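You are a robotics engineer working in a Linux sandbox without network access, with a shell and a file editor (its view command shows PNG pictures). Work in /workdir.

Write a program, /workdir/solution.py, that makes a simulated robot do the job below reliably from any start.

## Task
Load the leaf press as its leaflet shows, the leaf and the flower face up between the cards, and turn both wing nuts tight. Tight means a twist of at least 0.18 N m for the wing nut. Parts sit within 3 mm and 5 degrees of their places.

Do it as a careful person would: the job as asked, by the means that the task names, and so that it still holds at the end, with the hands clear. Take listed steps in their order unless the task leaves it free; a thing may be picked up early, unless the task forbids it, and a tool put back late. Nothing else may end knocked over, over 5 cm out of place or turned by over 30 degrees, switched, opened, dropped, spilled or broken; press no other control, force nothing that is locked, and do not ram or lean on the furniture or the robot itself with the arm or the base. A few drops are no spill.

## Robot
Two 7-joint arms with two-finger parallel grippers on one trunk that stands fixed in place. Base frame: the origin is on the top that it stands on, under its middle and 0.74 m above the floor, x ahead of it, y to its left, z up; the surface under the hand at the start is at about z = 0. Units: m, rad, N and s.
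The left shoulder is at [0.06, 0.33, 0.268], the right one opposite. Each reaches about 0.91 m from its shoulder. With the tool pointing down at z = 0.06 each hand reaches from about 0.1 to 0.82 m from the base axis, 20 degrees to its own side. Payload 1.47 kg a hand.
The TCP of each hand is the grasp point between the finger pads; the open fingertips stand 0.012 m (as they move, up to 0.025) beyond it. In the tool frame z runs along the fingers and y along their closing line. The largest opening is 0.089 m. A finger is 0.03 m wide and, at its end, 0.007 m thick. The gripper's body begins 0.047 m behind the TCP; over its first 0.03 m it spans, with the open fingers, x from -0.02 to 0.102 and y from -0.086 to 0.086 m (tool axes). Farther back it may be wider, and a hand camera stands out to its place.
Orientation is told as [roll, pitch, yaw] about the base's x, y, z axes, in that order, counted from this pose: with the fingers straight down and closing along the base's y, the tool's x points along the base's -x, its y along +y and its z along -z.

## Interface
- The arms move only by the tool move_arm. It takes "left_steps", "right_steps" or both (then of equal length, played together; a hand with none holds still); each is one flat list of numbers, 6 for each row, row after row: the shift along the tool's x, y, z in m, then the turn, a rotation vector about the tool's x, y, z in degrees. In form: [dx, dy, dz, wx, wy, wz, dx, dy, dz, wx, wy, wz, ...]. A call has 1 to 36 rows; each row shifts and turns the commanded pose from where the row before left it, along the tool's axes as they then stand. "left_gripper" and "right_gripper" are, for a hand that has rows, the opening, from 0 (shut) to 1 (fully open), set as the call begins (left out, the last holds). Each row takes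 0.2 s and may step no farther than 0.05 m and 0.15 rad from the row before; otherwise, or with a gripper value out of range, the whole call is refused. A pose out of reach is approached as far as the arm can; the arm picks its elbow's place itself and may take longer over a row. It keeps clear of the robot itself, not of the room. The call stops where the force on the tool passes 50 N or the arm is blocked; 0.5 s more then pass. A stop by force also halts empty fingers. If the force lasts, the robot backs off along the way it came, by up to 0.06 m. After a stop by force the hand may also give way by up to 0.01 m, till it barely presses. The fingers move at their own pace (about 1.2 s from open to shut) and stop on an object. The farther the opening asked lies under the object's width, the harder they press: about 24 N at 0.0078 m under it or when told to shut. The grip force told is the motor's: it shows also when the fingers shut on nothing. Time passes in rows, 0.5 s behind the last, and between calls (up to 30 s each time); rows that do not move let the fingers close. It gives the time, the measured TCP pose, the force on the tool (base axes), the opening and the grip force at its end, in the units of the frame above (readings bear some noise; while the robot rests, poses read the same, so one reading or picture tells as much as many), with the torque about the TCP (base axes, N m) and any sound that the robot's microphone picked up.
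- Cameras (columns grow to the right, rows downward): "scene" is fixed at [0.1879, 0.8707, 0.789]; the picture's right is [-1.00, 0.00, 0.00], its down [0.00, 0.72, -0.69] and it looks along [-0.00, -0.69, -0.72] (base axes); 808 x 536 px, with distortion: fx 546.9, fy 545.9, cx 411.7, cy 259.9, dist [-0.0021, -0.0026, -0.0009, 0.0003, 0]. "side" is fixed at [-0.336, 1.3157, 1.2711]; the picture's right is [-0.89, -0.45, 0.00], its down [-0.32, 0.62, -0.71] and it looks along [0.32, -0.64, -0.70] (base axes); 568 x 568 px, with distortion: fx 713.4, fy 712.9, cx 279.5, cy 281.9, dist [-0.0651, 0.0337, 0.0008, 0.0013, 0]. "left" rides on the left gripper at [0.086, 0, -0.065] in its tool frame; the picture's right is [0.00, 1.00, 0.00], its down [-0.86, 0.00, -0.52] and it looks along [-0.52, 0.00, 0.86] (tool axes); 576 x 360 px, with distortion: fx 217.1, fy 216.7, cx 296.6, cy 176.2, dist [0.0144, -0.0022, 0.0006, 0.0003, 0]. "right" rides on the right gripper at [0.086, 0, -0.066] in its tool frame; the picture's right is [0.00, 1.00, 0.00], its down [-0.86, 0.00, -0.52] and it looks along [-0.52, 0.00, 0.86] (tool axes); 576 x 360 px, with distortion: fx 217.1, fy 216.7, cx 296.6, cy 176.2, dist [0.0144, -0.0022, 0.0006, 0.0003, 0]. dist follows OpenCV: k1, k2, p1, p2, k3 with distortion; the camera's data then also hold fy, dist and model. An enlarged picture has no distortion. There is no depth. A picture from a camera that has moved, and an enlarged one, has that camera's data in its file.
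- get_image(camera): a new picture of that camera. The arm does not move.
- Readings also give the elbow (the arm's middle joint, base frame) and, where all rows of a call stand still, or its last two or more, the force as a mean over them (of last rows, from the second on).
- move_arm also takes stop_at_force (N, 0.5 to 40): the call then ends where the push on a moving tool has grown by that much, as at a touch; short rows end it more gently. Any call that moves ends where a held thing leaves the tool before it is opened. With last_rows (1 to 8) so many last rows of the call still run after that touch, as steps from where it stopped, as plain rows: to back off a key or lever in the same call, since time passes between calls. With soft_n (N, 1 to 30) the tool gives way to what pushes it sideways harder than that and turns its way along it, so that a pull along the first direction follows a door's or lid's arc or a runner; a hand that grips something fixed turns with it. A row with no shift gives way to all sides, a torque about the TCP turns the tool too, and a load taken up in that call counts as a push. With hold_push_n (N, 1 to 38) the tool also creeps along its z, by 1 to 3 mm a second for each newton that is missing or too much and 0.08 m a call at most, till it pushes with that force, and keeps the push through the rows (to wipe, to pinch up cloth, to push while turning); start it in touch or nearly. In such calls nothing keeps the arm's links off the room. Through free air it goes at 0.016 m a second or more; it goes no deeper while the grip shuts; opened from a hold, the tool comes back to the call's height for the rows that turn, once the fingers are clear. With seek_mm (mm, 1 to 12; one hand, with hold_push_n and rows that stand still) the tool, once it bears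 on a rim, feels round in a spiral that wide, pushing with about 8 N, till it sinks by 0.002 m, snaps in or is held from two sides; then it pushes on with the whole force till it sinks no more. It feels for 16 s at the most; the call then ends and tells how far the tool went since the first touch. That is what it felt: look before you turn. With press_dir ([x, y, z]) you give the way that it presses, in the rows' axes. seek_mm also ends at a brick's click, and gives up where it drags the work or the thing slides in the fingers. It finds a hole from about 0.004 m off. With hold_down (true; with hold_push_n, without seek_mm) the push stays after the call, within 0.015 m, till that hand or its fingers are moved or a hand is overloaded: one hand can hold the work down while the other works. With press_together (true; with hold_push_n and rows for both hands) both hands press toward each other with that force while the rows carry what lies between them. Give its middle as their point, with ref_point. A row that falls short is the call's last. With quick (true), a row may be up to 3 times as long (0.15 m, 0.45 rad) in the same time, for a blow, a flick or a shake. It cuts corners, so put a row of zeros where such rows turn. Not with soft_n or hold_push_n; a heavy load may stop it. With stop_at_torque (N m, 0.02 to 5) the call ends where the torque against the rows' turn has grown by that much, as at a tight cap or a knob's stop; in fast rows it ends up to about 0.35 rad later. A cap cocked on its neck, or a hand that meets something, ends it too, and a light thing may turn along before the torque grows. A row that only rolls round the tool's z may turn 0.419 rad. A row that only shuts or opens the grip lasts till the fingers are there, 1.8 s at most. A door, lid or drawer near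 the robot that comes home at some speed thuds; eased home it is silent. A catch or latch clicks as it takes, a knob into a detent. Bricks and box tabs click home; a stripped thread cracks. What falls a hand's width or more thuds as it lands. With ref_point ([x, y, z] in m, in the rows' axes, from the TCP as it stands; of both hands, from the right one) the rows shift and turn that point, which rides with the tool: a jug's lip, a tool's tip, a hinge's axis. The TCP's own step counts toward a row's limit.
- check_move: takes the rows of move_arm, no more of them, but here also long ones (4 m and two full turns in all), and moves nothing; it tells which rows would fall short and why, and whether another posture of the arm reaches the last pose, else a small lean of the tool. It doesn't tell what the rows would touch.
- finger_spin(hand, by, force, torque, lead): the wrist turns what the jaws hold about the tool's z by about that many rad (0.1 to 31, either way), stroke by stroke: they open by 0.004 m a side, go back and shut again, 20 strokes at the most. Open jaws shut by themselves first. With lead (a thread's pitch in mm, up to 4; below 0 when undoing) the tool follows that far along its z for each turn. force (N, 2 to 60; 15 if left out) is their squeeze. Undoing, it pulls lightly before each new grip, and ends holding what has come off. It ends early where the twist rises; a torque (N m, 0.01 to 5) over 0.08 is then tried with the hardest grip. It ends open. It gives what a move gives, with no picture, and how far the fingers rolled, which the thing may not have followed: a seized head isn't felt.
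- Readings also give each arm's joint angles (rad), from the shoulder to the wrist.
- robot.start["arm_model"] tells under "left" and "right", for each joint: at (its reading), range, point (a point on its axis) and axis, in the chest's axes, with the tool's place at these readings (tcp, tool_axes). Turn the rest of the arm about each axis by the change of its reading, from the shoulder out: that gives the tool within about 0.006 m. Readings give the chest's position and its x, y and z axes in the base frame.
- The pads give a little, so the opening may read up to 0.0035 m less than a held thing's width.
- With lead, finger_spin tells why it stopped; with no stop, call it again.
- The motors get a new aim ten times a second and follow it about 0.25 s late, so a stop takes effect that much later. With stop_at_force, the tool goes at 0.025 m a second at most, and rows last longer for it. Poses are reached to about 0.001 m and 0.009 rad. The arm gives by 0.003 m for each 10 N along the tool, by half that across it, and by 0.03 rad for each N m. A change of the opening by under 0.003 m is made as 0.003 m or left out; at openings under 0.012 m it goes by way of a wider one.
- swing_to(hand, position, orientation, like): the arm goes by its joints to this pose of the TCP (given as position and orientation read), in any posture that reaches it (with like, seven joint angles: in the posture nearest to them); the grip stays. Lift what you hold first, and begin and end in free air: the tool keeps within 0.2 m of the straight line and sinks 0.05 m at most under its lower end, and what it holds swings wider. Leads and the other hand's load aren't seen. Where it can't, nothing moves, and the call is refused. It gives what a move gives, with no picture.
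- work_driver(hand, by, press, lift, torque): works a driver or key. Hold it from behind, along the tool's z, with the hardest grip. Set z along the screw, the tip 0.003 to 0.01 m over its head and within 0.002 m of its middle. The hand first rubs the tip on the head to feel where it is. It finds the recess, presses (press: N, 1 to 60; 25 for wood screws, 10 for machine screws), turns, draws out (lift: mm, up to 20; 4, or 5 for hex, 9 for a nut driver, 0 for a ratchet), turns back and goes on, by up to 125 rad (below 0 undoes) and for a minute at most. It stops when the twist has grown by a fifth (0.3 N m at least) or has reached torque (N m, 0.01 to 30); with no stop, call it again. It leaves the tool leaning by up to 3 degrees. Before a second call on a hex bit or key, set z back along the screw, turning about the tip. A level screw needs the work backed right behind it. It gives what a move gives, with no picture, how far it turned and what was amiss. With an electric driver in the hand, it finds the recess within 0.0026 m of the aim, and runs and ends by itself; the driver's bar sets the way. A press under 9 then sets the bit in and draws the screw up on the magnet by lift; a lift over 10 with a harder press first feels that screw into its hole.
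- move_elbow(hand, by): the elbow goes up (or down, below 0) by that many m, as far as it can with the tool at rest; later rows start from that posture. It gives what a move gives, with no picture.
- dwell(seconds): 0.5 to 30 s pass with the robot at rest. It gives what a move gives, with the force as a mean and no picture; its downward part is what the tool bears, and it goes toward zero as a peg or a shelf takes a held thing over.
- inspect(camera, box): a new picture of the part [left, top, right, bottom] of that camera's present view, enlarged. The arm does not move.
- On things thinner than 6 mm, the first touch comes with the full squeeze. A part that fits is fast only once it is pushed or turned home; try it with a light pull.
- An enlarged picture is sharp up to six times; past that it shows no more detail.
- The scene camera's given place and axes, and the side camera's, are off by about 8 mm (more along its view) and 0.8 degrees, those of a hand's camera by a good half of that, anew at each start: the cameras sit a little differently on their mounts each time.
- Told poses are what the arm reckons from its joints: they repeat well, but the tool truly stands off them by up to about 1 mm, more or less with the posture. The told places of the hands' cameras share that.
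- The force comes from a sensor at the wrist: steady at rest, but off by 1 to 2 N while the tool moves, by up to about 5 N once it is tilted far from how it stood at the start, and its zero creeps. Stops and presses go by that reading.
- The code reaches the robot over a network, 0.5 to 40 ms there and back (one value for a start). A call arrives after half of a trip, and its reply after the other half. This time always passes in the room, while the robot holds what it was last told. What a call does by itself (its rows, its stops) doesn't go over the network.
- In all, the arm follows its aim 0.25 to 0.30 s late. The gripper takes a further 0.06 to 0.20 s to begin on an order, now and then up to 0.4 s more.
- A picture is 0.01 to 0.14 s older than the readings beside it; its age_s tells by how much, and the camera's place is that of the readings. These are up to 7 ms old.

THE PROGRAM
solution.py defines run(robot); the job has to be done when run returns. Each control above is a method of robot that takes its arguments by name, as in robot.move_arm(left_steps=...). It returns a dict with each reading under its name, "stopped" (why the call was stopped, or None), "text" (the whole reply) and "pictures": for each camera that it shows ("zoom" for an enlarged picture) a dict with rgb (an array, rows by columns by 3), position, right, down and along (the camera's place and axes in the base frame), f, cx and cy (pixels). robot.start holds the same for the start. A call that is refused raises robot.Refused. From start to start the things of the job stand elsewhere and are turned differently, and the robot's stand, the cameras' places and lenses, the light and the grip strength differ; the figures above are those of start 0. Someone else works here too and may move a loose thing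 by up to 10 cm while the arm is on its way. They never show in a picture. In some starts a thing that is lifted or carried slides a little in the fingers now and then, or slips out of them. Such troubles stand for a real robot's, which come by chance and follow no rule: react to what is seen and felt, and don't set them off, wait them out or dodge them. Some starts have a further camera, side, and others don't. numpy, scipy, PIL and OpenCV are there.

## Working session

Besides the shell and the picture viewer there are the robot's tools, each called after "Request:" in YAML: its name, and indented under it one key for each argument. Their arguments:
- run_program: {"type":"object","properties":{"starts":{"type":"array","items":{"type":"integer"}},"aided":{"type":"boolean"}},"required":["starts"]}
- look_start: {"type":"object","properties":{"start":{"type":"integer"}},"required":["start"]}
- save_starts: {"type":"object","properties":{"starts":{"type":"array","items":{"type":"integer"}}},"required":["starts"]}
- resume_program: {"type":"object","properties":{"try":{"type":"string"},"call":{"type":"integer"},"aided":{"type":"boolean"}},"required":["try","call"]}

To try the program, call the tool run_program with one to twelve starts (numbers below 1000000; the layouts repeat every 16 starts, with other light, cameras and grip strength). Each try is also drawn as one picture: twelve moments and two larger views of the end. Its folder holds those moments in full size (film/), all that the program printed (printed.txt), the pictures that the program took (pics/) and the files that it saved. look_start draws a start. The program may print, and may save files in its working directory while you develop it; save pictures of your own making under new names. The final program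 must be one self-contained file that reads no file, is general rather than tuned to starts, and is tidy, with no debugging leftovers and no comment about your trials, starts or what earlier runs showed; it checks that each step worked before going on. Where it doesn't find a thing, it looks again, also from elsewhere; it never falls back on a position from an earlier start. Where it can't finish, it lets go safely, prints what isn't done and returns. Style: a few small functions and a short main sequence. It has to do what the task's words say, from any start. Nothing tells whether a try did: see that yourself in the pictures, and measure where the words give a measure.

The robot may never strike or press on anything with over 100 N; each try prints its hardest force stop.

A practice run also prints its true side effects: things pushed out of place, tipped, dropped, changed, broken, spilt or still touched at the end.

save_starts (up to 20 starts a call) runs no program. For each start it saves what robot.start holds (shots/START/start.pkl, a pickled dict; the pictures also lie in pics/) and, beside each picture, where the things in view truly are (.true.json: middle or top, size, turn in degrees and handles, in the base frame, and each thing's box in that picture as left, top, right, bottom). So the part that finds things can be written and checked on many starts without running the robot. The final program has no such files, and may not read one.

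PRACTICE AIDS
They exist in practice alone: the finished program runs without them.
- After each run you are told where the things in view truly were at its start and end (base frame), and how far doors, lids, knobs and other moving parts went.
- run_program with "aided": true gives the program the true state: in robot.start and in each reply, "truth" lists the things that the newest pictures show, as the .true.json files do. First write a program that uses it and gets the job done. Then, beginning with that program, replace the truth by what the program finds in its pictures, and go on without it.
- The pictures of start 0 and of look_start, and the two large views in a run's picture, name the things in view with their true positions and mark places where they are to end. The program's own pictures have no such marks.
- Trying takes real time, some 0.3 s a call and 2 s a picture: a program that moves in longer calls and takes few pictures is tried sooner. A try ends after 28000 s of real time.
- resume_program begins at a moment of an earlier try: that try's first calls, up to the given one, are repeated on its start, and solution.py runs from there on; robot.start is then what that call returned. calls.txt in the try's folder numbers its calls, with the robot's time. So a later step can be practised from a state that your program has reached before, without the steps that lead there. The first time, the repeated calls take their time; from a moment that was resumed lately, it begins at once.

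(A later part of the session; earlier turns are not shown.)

```bash
cd /workdir/dev; cat src/b_vision.py
```

```text
# ---------------------------------------------------------------- vision

def camera_pose(picture):
    pose = np.eye(4)
    pose[:3] = np.column_stack([picture[key] for key in ("right", "down", "along", "position")])
    return pose


def tones(colours):
    """Brightness and warmth of colours, both logarithmic."""
    return np.log(colours + 10) @ np.float32([(1 / 3, 1), (1 / 3, 0), (1 / 3, -1)])


class View:
    """An undistorted picture from a hand camera, with the hand's pose."""

    def __init__(self, picture, arm):
        self.rgb = picture["rgb"].astype(np.float32)
        self.focal, self.centre = picture["f"], np.array([picture["cx"], picture["cy"]])
        self.arm, self.tool = arm, arm.pose()

    @property
    def camera(self):
        return self.tool @ self.arm.mount

    def colours(self, points):
        """The colours at a grid of points, NaN outside the picture."""
        seen = apply(inv(self.camera), points)
        pixels = self.focal * seen[..., :2] / np.maximum(seen[..., 2:], 1e-3) + self.centre
        return cv2.remap(self.rgb, pixels.astype(np.float32), None, cv2.INTER_LINEAR, borderValue=(np.nan,) * 3)

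    def patch(self, pose, xs, ys):
        """The pose's x-y plane as seen from straight above."""
        x, y = np.meshgrid(xs, ys, indexing="ij")
        return self.colours(apply(pose, np.dstack([x, y, 0 * x])))

    def shadings(self, kind):
        """The view itself and, for a card or the blue blotter, one shaded by warmth of colour,
        in which it outshines all that it may lie on."""
        yield self
        if kind in ("card", "flower"):
            warmth = tones(self.rgb)[..., 1] - self.arm.table_tone[1]
            level = 2 * np.clip(warmth, -0.05, 0.18) if kind == "card" else np.clip(-warmth, 0.1, 0.6) - 0.2
            shaded = copy(self)
            shaded.rgb = np.dstack([110 * np.exp(level)] * 3)
            yield shaded

    def onto(self, points, height):
        """Where the lines of sight through the points meet a level."""
        eye = self.camera[:3, 3]
        rays = np.asarray(points) - eye
        return eye + rays * (height - eye[2]) / rays[..., 2:]


def inflow(patch, soft):
    """Summed over a shape, this tells along how much of its outline it is brighter than its surroundings."""
    level = np.log(patch.sum(-1) + 30)
    seen = np.isfinite(level).astype(np.float32)
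    level = cv2.GaussianBlur(np.nan_to_num(level), None, 1.4) / (cv2.GaussianBlur(seen, None, 1.4) + 1e-6)
    gx, gy = np.gradient(level) * seen
    size = np.sqrt(gx * gx + gy * gy + soft * soft)
    return -np.gradient(gx / size, axis=0) - np.gradient(gy / size, axis=1)


def summed(flow, inside):
    """The flow summed over a shape at every place; inside is the depth within the shape in pixels."""
    return cv2.filter2D(flow, -1, np.clip(inside + 0.5, 0, 1).astype(np.float32), borderType=cv2.BORDER_CONSTANT)


def outlines(view, size, around, reach, least):
    """(score, pose) of the bright rectangles of this size near a place, best first."""
    cell = 0.0025
    axis = np.arange(-reach - 0.12, reach + 0.12, cell)
    flow = inflow(view.patch(flat(*around), axis, axis), 0.025)
    x, y = np.mgrid[-46:47, -46:47]
    yaws = np.arange(0, PI, PI / 60)
    scores = np.array([summed(flow, np.minimum(size[0] / 2 / cell - abs(x * np.cos(a) + y * np.sin(a)),
                                               size[1] / 2 / cell - abs(y * np.cos(a) - x * np.sin(a))))
                       for a in yaws]) * cell / (2 * size[0] + 2 * size[1])
    top = scores.max(0)
    peaks = np.argwhere((top > least) & (top == cv2.dilate(top, np.ones((17, 17)))))
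    found = [(top[i, j], flat(*around) @ flat(axis[i], axis[j], 0, yaws[scores[:, i, j].argmax()]))
             for i, j in peaks if max(abs(axis[i]), abs(axis[j])) <= reach]
    return sorted(found, key=lambda item: -item[0])


def classify(view, pose, share=0.6):
    """A slab's kind by its face, and its pose with x toward the leaf's tip or the flower's head."""
    xs = np.linspace(-0.07, 0.07, 57)
    face = view.patch(pose, xs, np.linspace(-0.022, 0.022, 23))
    if np.isnan(face).mean() > 0.4:
        return Thing("unknown", pose)
    rim = face[:, [0, 1, -2, -1]]
    seen = tones(rim[np.isfinite(rim).all(2)]) - view.arm.table_tone
    nearest = norm((seen[:, None] - [tone for _, *tone in TONES]) * (1, 7), axis=2).argmin(1)
    (kind, votes), = Counter(TONES[i][0] for i in nearest).most_common(1)
    rim, middle = np.nanmedian(rim, (0, 1)), np.nanmedian(face[:, 9:14], (0, 1))
    if kind == "wood":
        pale = (tones(rim) - view.arm.table_tone) @ (1, -3) > 0
        kind = "board" if middle.sum() < 0.88 * rim.sum() else "base" if pale else "card"
    if kind not in SIZE or votes < share * len(seen) or kind == "leaf" and middle[1] < 1.03 * middle[::2].max():
        return Thing("unknown", pose)
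    ink = (norm(face - rim, axis=2) > 0.25 * rim.mean()).mean(1)
    return Thing(kind, pose if ink @ xs >= 0 else pose @ flat(0, 0, 0, PI))


def is_kind(thing, kind):
    """Whether a slab looks like this kind. Light may make a card and the base look alike."""
    return thing.kind == kind or {thing.kind, kind} == {"card", "base"}


def covers(thing, pose, margin):
    """Whether the pose's middle lies over the slab."""
    return bool(np.all(abs(apply(inv(thing.pose), pose[:3, 3])[:2]) < np.array(SIZE[thing.kind][:2]) / 2 + margin))


def table_tone(views):
    xs, ys = np.linspace(0.15, 0.45, 40), np.linspace(-0.3, 0.3, 80)
    return np.nanmedian([tones(view.patch(flat(0, view.tool[1, 3], 0), xs, ys)) for view in views], (0, 1, 2))


def find_slabs(views, kind, heights, least):
    """Slabs of this kind's size at these heights in pictures taken from high up, the clearest first."""
    found = []
    for view, height in product(views, heights):
        for shading in view.shadings(kind):
            for score, pose in outlines(shading, SIZE[kind], (0.3, view.tool[1, 3], height), 0.3, least):
                thing = classify(view, pose)
                if thing.kind != "unknown":
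                    found.append((score - 0.05 * abs(pose[1, 3] - view.tool[1, 3]) - height, thing))
    slabs = []
    for _, thing in sorted(found, key=lambda item: -item[0]):
        if not any(other.kind == thing.kind and covers(other, thing.pose, 0.005)
                   and abs(other.pose[:3, 0] @ thing.pose[:3, 0]) > 0.97 for other in slabs):
            slabs.append(thing); thing.score = _
    return slabs


def edge_rays(view, pose, size, reach, bright, flank=0.0):
    """Lines of sight (camera frame) to the edges near a slab's outline, each with the side (nx, ny, distance,
    width of its flank as seen) that it belongs to, and the number of places searched. Sides whose flank faces
    the camera count only if the flank's height is given."""
    eye = apply(inv(pose), view.camera[:3, 3])
    rays, sides, searched = [np.zeros((0, 3))], [], 0
    for axis, sign in product((0, 1), (1, -1)):
        half = size[axis] / 2
        if sign * eye[axis] > half + 0.1 * eye[2] and not flank:
            continue
        band = np.clip((sign * eye[axis] - half) / max(eye[2], 0.01), 0, 2) * flank
        offsets = np.arange(-reach, reach + band + 1e-6, 0.0002)
        points = np.zeros((40 if axis else 16, len(offsets), 3))
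        points[..., axis] = sign * (half + offsets)
        points[..., 1 - axis] = np.linspace(-1, 1, len(points))[:, None] * (size[1 - axis] / 2 - 0.004)
        slope = np.gradient(cv2.GaussianBlur(view.colours(apply(pose, points)), (9, 1), 1.5), axis=1)
        slope = -slope.sum(2) if bright else abs(slope).sum(2)
        seen = ~np.isnan(slope).any(1)
        slope, points = slope[seen], points[seen]
        peak, top = slope.argmax(1), slope.max(1)
        weight = np.maximum(slope - top[:, None] / 2, 0) * (abs(np.arange(len(offsets)) - peak[:, None]) < 8)
        good = (top > 1.5) & (peak > 1) & (peak < len(offsets) - 2)
        hits = (points * weight[..., None]).sum(1)[good] / weight.sum(1)[good, None]
        rays.append(apply(inv(view.camera) @ pose, hits))
        sides += [(sign * (axis == 0), sign * (axis == 1), half, band)] * len(hits)
        searched += seen.sum()
    return np.vstack(rays), np.array(sides).reshape(-1, 4), searched


def misfit(camera, pose, rays, sides):
    """How far, in mm, each line of sight passes from its side of the slab."""
    camera = inv(pose) @ camera
    rays = rays @ camera[:3, :3].T
    hits = camera[:2, 3] - rays[:, :2] * camera[2, 3] / rays[:, 2:]
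    beyond = (hits * sides[:, :2]).sum(1) - sides[:, 2]
    return (beyond - 0.9 * np.clip(beyond, 0, sides[:, 3])) * 1000


def nudged(pose, change):
    """The pose shifted by three numbers in mm and turned by three in hundredths of a radian."""
    return pose @ rigid(change[:3] / 1000, change[3:] / 100)


def fit_slab(views, pose, size, free, reaches, bright=True, flank=0.0):
    """Fit a slab's outline to the pictures' edges. Gives the share of the outline that matches, and the pose."""
    for reach in reaches:
        seen = [(view.camera, *edge_rays(view, pose, size, reach, bright, flank)) for view in views]

        def errors(x):
            moved = nudged(pose, x * free)
            return np.concatenate([misfit(camera, moved, rays, sides) for camera, rays, sides, _ in seen] + [x / 30])

        result = least_squares(errors, np.zeros(6), loss="cauchy", f_scale=reach * 150, max_nfev=30)
        pose = nudged(pose, result.x * free)
    return (abs(result.fun[:-6]) < 0.6).sum() / max(sum(searched for *_, searched in seen), 40), pose


def best(fits):
    return max(fits, key=lambda fit: fit[0])


def slab_outline(kind):
    """Points all over a slab's underside."""
    return np.array(list(product(np.linspace(-0.5, 0.5, 15), (-0.5, 0, 0.5), (-1,)))) * SIZE[kind]


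def lying_fits(views, thing):
    """(match, pose) for a slab about where it is thought to lie, from ever steeper first guesses."""
    size = length, width, thickness = SIZE[thing.kind]
    for roll, shaded in product((0, 0.35, 0.7, 1.0), zip(*[view.shadings(thing.kind) for view in views])):
        for _, rough in outlines(shaded[0], (length, width * np.cos(roll)), thing.pose[:3, 3], 0.04, 0.45)[:2]:
            for side, pitch in product((1, -1) if roll else (1,), (0, 0.15, -0.15)):
                pose = facing(rough, thing.pose[:3, 0]) @ rigid(turn=(side * roll, pitch, 0))
                _, pose = fit_slab(shaded, pose, size, [1] * 6, (0.012, 0.006, 0.003), True, thickness)
                match, pose = fit_slab(views, pose, size, [1] * 6, (0.002, 0.002), False, thickness)
                if (-0.004 < apply(pose, slab_outline(thing.kind))[:, 2].min() < STUD_TOP + 0.005
                        and any(is_kind(classify(view, pose), thing.kind) for view in views)):
                    yield match, pose


def fit_lying(views, thing):
    """The exact pose of a slab that lies, perhaps aslant, about where it is thought to; None if there is none."""
    fits = [(0.55, None)]
    for fit in lying_fits(views, thing):
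        fits.append(fit)
        if fit[0] > 0.88:
            break
    _, found = best(fits)
    log('lying',thing.kind,_,*(() if found is None else (found[:3,3],np.degrees(yaw_of(found)),np.degrees(np.arcsin(found[2,:2])),VERSUS(views,found))))
    return found


def find_disc(view, pose, radius, reach, hole=False):
    """The middle of a bright disc, or of a hole, near the pose and in its plane; None if there is none."""
    cell = 0.0001
    axis = np.arange(-reach - radius - 0.001, reach + radius + 0.001, cell)
    patch = view.patch(pose, axis, axis)
    flow = inflow(abs(patch - np.nanmedian(patch, (0, 1))) if hole else patch, 0.015)
    x, y = np.mgrid[-41:42, -41:42]
    score = summed(flow, radius / cell - np.hypot(x, y)) * cell / (2 * PI * radius)
    i, j = np.unravel_index(score.argmax(), score.shape)
    log('hole' if hole else 'stud',score[i,j],round(axis[i]*1e3,1),round(axis[j]*1e3,1))
    return apply(pose, (axis[i], axis[j], 0)) if score[i, j] > (0.45 if hole else 0.6) else None


def solve_mount(views, slab):
    """The camera's true place on its hand, from several views of a slab that lies flat at a known height."""
    seen, size = [], SIZE[slab.kind]
    for view in views:
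        found = [item for rise in np.linspace(-0.016, 0.016, 5)
                 for item in outlines(view, size, slab.pose[:3, 3] + (0, 0, rise), 0.035, 0.6)]
        if not found:
            raise Mishap("the card is not where it was")
        rough = facing(best(found)[1], slab.pose[:3, 0])
        _, pose = fit_slab([view], rough, size, [1] * 6, (0.008, 0.004, 0.002))
        seen.append((view.camera, *edge_rays(view, pose, size, 0.002, True)[:2]))

    def errors(x):
        pose = slab.pose @ flat(x[6] / 1000, x[7] / 1000, 0, x[8] / 100)
        return np.concatenate([misfit(nudged(camera, x[:6]), pose, *edges) for camera, *edges in seen] + [x / 20])

    result = least_squares(errors, np.zeros(9), loss="cauchy", f_scale=0.5)
    log('mount',result.x,np.percentile(abs(result.fun),[50,85]),len(seen))
    if np.percentile(abs(result.fun), 85) > 0.7:
        raise Mishap("the views of the card do not agree")
    return nudged(views[0].arm.mount, result.x[:6])


def find_leaflets(views):
    """Points along the front foot of the white leaflets that stand at the back of the table."""
    xs, ys, points = np.arange(0.3, 0.56, 0.004), np.arange(-0.14, 0.141, 0.004), []
    for view in views:
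        patch = view.patch(flat(0, view.tool[1, 3], 0), xs, ys).min(2)
        table = np.nanmedian(view.rgb.min(2))
        white = cv2.morphologyEx((patch > 2.2 * table).astype(np.uint8), cv2.MORPH_OPEN, np.ones((2, 9)))
        _, labels = cv2.connectedComponents(white | np.isnan(patch) | (xs[:, None] > 0.55))
        standing = (labels == labels[-1, 0]) & (white > 0)
        points += [(xs[column.argmax()], view.tool[1, 3] + y) for column, y in zip(standing.T, ys) if column.any()]
    return np.array(points + [(0.53, y) for y in np.arange(-0.4, 0.41, 0.02)])


def brassiness(patch):
    """By how much each place is yellower than the wood around, be it in shade or gleaming."""
    red, green, blue = np.moveaxis(patch, -1, 0)
    deep, pale = (green - blue) / (green + blue + 20), 2 * (2 * green - red - blue) / (red + green + blue + 30)
    return np.nan_to_num(np.maximum(deep - np.nanmedian(deep), (pale - np.nanmedian(pale)) * (red > green)))


def find_nuts(views, press, press_top):
    """Small brass things in pictures taken from high up, on the table or on the press."""
    axis, found = np.arange(-0.3, 0.3, 0.0015), []
    for view in views:
        middle = flat(0.3, view.tool[1, 3], HUB_RADIUS)
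        patch = view.patch(middle, axis, axis)
        brass = (brassiness(patch) > 0.16) & (patch[..., 0] > 1.2 * np.nanmedian(patch[..., 0]))
        blobs = cv2.morphologyEx(brass.astype(np.uint8), cv2.MORPH_CLOSE, np.ones((3, 3)))
        _, _, stats, centres = cv2.connectedComponentsWithStats(blobs)
        for (*_, wide, high, area), (j, i) in zip(stats[1:], centres[1:]):
            if 25 < area < 230 and 10 < max(wide, high) < 32:
                point = apply(middle, (axis[int(i)], axis[int(j)], 0))
                raised = flat(*view.onto(point, press_top + HUB_RADIUS)[:2], press_top)
                found.append((abs(axis[int(j)]), raised if covers(press, raised, 0) else flat(*point[:2], 0)))
    nuts = []
    for _, pose in sorted(found, key=lambda item: item[0]):
        if all(apart(pose, nut.pose) > 0.022 for nut in nuts):
            nuts.append(Thing("nut", pose))
    return nuts


def nut_pieces():
    """The nut as three convex sets of points: the hub and the two wings."""
    turns = np.linspace(0, 2 * PI, 20, endpoint=False)
    hub = [(HUB_RADIUS * np.cos(a), HUB_RADIUS * np.sin(a), z) for a in turns for z in (0, HUB_HEIGHT)]
    wing = np.array([(r, y * WING_THICKNESS / 2, z) for r, z in WING_OUTLINE for y in (-1, 1)])
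    return np.array(hub), wing, wing * (-1, 1, 1)


def bridged(mask):
    """The mask with narrow gaps, such as gleams leave, filled in."""
    return cv2.morphologyEx(mask, cv2.MORPH_CLOSE, BRUSH)


def match_nut(view, place, levels, margin):
    """(match, pose) of nuts that stand, lie or lean on their wings on the levels, fitted to the brass near a place."""
    cell = 0.0003
    axis = np.arange(-150, 151) * cell
    brass = (brassiness(view.patch(flat(*place), axis, axis)) > margin).astype(np.uint8)
    shapes, _ = cv2.findContours(bridged(cv2.morphologyEx(brass, cv2.MORPH_OPEN, np.ones((3, 3)))),
                                 cv2.RETR_EXTERNAL, cv2.CHAIN_APPROX_NONE)
    mask = cv2.GaussianBlur(cv2.drawContours(np.zeros(brass.shape, np.float32), shapes, -1, 1, cv2.FILLED), None, 1.5)
    pieces, remoteness = nut_pieces(), 4 * np.hypot(*np.meshgrid(axis, axis))

    def stencil(pose):
        """Positive within the nut's outline and negative on a rim around it."""
        drawn = np.zeros(mask.shape, np.uint8)
        for piece in pieces:
            pixels = (view.onto(apply(pose, piece), place[2])[:, 1::-1] - place[1::-1] - axis[0]) / cell
            cv2.fillConvexPoly(drawn, cv2.convexHull(np.round(pixels * 16).astype(np.int32)), 1, shift=4)
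        drawn = bridged(drawn)
        return (2.0 * drawn - cv2.dilate(drawn, BRUSH)) / max(drawn.sum(), 1)

    for level, tip in product(levels, (0, PI / 2, PI / 2 + NUT_DROOP)):
        def placed(x):
            middle = view.onto(place + (x[0] / 1000, x[1] / 1000, 0), level + HUB_RADIUS)
            return flat(*middle, x[2] / 20) @ rigid(turn=(tip, 0, 0)) @ flat(0, 0, -HUB_RADIUS)

        turns = np.arange(0, 2 * PI if tip else PI, PI / 12) * 20
        scores = np.array([cv2.filter2D(mask, -1, stencil(placed((0, 0, turn)))[70:-70, 70:-70],
                                        borderType=cv2.BORDER_CONSTANT) for turn in turns]) - remoteness
        k, i, j = np.unravel_index(scores.argmax(), scores.shape)
        rough = np.array([axis[i] * 1000, axis[j] * 1000, turns[k]])
        result = minimize(lambda x: -(stencil(placed(x)) * mask).sum(), rough, method="Nelder-Mead",
                          options={"initial_simplex": np.vstack([rough, rough + np.eye(3)]), "xatol": 0.05, "fatol": 1e-3})
        yield -result.fun - remoteness[i, j], placed(result.x)


def fit_nut(view, place, levels):
    """The exact pose of a nut near a place, from its outline."""
    match, pose = best([fit for margin in (0.11, 0.06) for fit in match_nut(view, place, levels, margin)])
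    log('nut',match,pose[:3,3],np.degrees(yaw_of(pose)),pose[:3,2])
    if match < 0.5:
        raise Mishap("the nut is not where it was")
    return pose
```

```bash
cd /workdir/dev; cat src/c_arm.py
```

```text
# ---------------------------------------------------------------- arms

class Arm:
    """One arm with its hand camera. It keeps track of the commanded pose, so that goals can be given as poses."""

    def __init__(self, robot, side):
        self.robot, self.side, self.state = robot, side, robot.start
        self.sign = 1 if side == "left" else -1
        self.foot = np.array(robot.start["arm_model"][side]["point"][0][:2])
        self.lens = robot.start["pictures"][side]
        self.aim = self.pose()
        self.mount = inv(self.aim) @ camera_pose(self.lens)
        self.lane_span = (-0.6, 0.6)
        self.calibrated = self.parked = False
        self.table_tone = None
        self.taken_from, self.idle_moment = None, 0.0

    def read(self, name):
        return self.state[f"{self.side}_{name}"]

    def pose(self):
        turn = Rotation.from_euler("xyz", self.read("orientation")).as_rotvec()
        return rigid(self.read("position"), turn) @ np.diag([-1.0, 1, -1, 1])

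    def bearing(self, point):
        return np.arctan2(point[1] - self.foot[1], point[0] - self.foot[0])

    def radius(self, pose):
        return norm(pose[:2, 3] - self.foot)

    def twist(self, pose):
        """About how far the wrist is turned from the middle of its range at this pose."""
        q = split(pose)
        return wrap(q[3] - self.bearing(q))

    def unwound(self, pose, twist=0.0):
        """The pose as from split, with the azimuth counted the way the wrist turns."""
        q = split(pose)
        q[3] = self.bearing(q) + twist + wrap(self.twist(pose) - twist)
        return q

    def here(self):
        return self.unwound(self.aim, self.sign * self.read("joint angles")[6])

    def rows(self, poses):
        steps = [inv(a) @ b for a, b in zip([self.aim] + poses, poses)]
        return [float(value) for step in steps
                for value in (*step[:3, 3], *Rotation.from_matrix(step[:3, :3]).as_rotvec(degrees=True))]

    def error(self, pose):
        error = split(pose) - split(self.pose())
        error[3] = wrap(error[3])
        return error

    def resync(self, slack=1.0):
        """Bring the tracked pose within the arm's accuracy of the measured one."""
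        limit = slack * np.array([0.00055] * 3 + [0.006] * 3)
        self.aim = join(split(self.pose()) + np.clip(self.error(self.aim), -limit, limit))

    def follow(self, poses, **options):
        """Move along the poses. True if a stop asked for in the options ended the move early."""
        self.parked = False
        for first in range(0, len(poses), 36):
            part = poses[first:first + 36]
            self.state = self.robot.move_arm(**{f"{self.side}_steps": self.rows(part)}, **options)
            self.aim = part[-1]
            self.resync()
            stopped = self.state["stopped"] or ""
            note(self, options)
            if "asked" in stopped:
                return True
            if stopped or "out of reach" in self.state["text"]:
                raise Mishap(f"the {self.side} arm stopped short: {stopped or 'out of reach'}")
        return False

    def go(self, goal):
        self.follow(between([self.here(), self.unwound(goal)], 0.035, 0.13) + [goal] * 2)

    def settle(self, goal):
        """Go to the goal as exactly as the arm can."""
        for _ in range(4):
            self.go(goal)
            error = abs(self.error(goal))
            if error[:3].max() < 0.0006 and error[3] < 0.005:
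                break
            self.resync(0.6)

    def feel(self, shift, force=5.0, step=0.0015):
        """Shift the hand slowly, stopping at a touch. Gives the distance that is left."""
        start, goal = self.here(), rigid(shift) @ self.aim
        touched = self.follow(between([start, start + (*shift, 0, 0, 0)], step, 0.1), stop_at_force=force)
        return max(self.error(goal)[:3] @ shift / norm(shift), 0.0) if touched else 0.0

    def rise(self, by):
        self.go(flat(0, 0, by) @ self.aim)

    def yielding(self):
        """The commanded pose, shifted to give way to the sideways force."""
        return flat(*0.00012 * np.array(self.read("contact_force")[:2]), 0) @ self.aim

    def ease(self):
        """Take the push off what the hand bears on."""
        for _ in range(6):
            if self.read("contact_force")[2] > 3.5:
                self.follow([flat(0, 0, 0.0024) @ self.yielding()] * 2)

    def grip(self, opening):
        self.idle_moment = self.read("moment")[2]
        self.follow([self.aim], **{f"{self.side}_gripper": float(min(opening / FULL_OPENING, 1))})

    def holds(self):
        return self.read("gripper_force") > 4 and self.read("grip_width") > 0.0008

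    def route(self, goal, height):
        """Waypoints to the goal at a safe height; long ways and wide turns lead along the lane."""
        start, end = self.here(), self.unwound(goal)
        up, over = start.copy(), end.copy()
        up[2], over[2] = max(start[2], min(height, LOOK_HEIGHT)), max(end[2], height)
        if norm((end - start)[:2]) < 0.1 and norm((end - start)[3:]) < 0.45:
            return [start, up, over, end]
        level = np.r_[up[:4], end[4:] * (norm(end[4:]) < 0.6)]
        lane = [np.r_[LANE_X, np.clip(q[1], *self.lane_span), q[2:4], level[4:]] for q in (up, over)]
        for q in lane:
            q[3] = np.clip(q[3], self.bearing(q) - 2.7, self.bearing(q) + 2.7)
        return [start, up, level, *lane, over, end]

    def reaches(self, goal):
        poses = between(self.route(goal, LOOK_HEIGHT), 0.15, 0.6)[-36:] or [goal]
        try:
            return "fall short" not in self.robot.check_move(**{f"{self.side}_steps": self.rows(poses)})["text"]
        except self.robot.Refused:
            return False

    def travel(self, goal, height=LOOK_HEIGHT):
        self.follow(between(self.route(goal, height)[:-1], 0.035, 0.13))
        if abs(self.read("joint angles")[2]) > 0.35 and self.aim[2, 3] > 0.12 and not self.holds():
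            self.straighten()
        self.go(goal)

    def straighten(self):
        """Bring the elbow back over the line from the arm's column to the hand."""
        joints, q = self.read("joint angles"), self.here()
        like = [-self.sign * self.bearing(q), 0, 0, joints[3], 0, joints[5], self.sign * (q[3] - self.bearing(q))]
        try:
            self.state = self.robot.swing_to(hand=self.side, position=self.read("position"),
                                             orientation=self.read("orientation"), like=[float(a) for a in like])
        except self.robot.Refused:
            return
        self.aim = self.pose()

    def retreat(self):
        """Lift the hand clear and bring it to the lane, from wherever it was stopped."""
        with suppress(Mishap):
            self.rise(max(LOOK_HEIGHT - self.aim[2, 3], 0))
        if self.aim[2, 3] > 0.1:
            self.go(flat(LANE_X - self.aim[0, 3], 0, 0) @ self.aim)

    def park(self):
        if not self.parked:
            self.travel(hand(0.285, self.sign * 0.72, SURVEY_HEIGHT + 0.02, self.sign), SURVEY_HEIGHT)
            self.parked = True

    def look(self, pose=None, size=None):
        """The camera's whole view, or an enlarged one of a rectangle of this size about a pose."""
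        frame = np.array(self.lens["rgb"].shape[1::-1])
        box = np.r_[0, 0, frame]
        if pose is not None:
            corners = np.array(list(product((-0.5, 0.5), (-0.5, 0.5), (0,)))) * (*size, 0)
            seen = apply(inv(self.pose() @ self.mount) @ pose, corners)
            pixels = self.lens["f"] * seen[:, :2] / seen[:, 2:] + (self.lens["cx"], self.lens["cy"])
            half = frame / 2 * np.clip((np.ptp(pixels, axis=0) / frame).max(), 1 / 6, 1)
            middle = np.clip((pixels.min(0) + pixels.max(0)) / 2, half, frame - half)
            box = np.r_[middle - half, middle + half]
        reply = self.robot.inspect(camera=self.side, box=[int(value) for value in box])
        return keep(View(reply["pictures"]["zoom"], self), reply)
```

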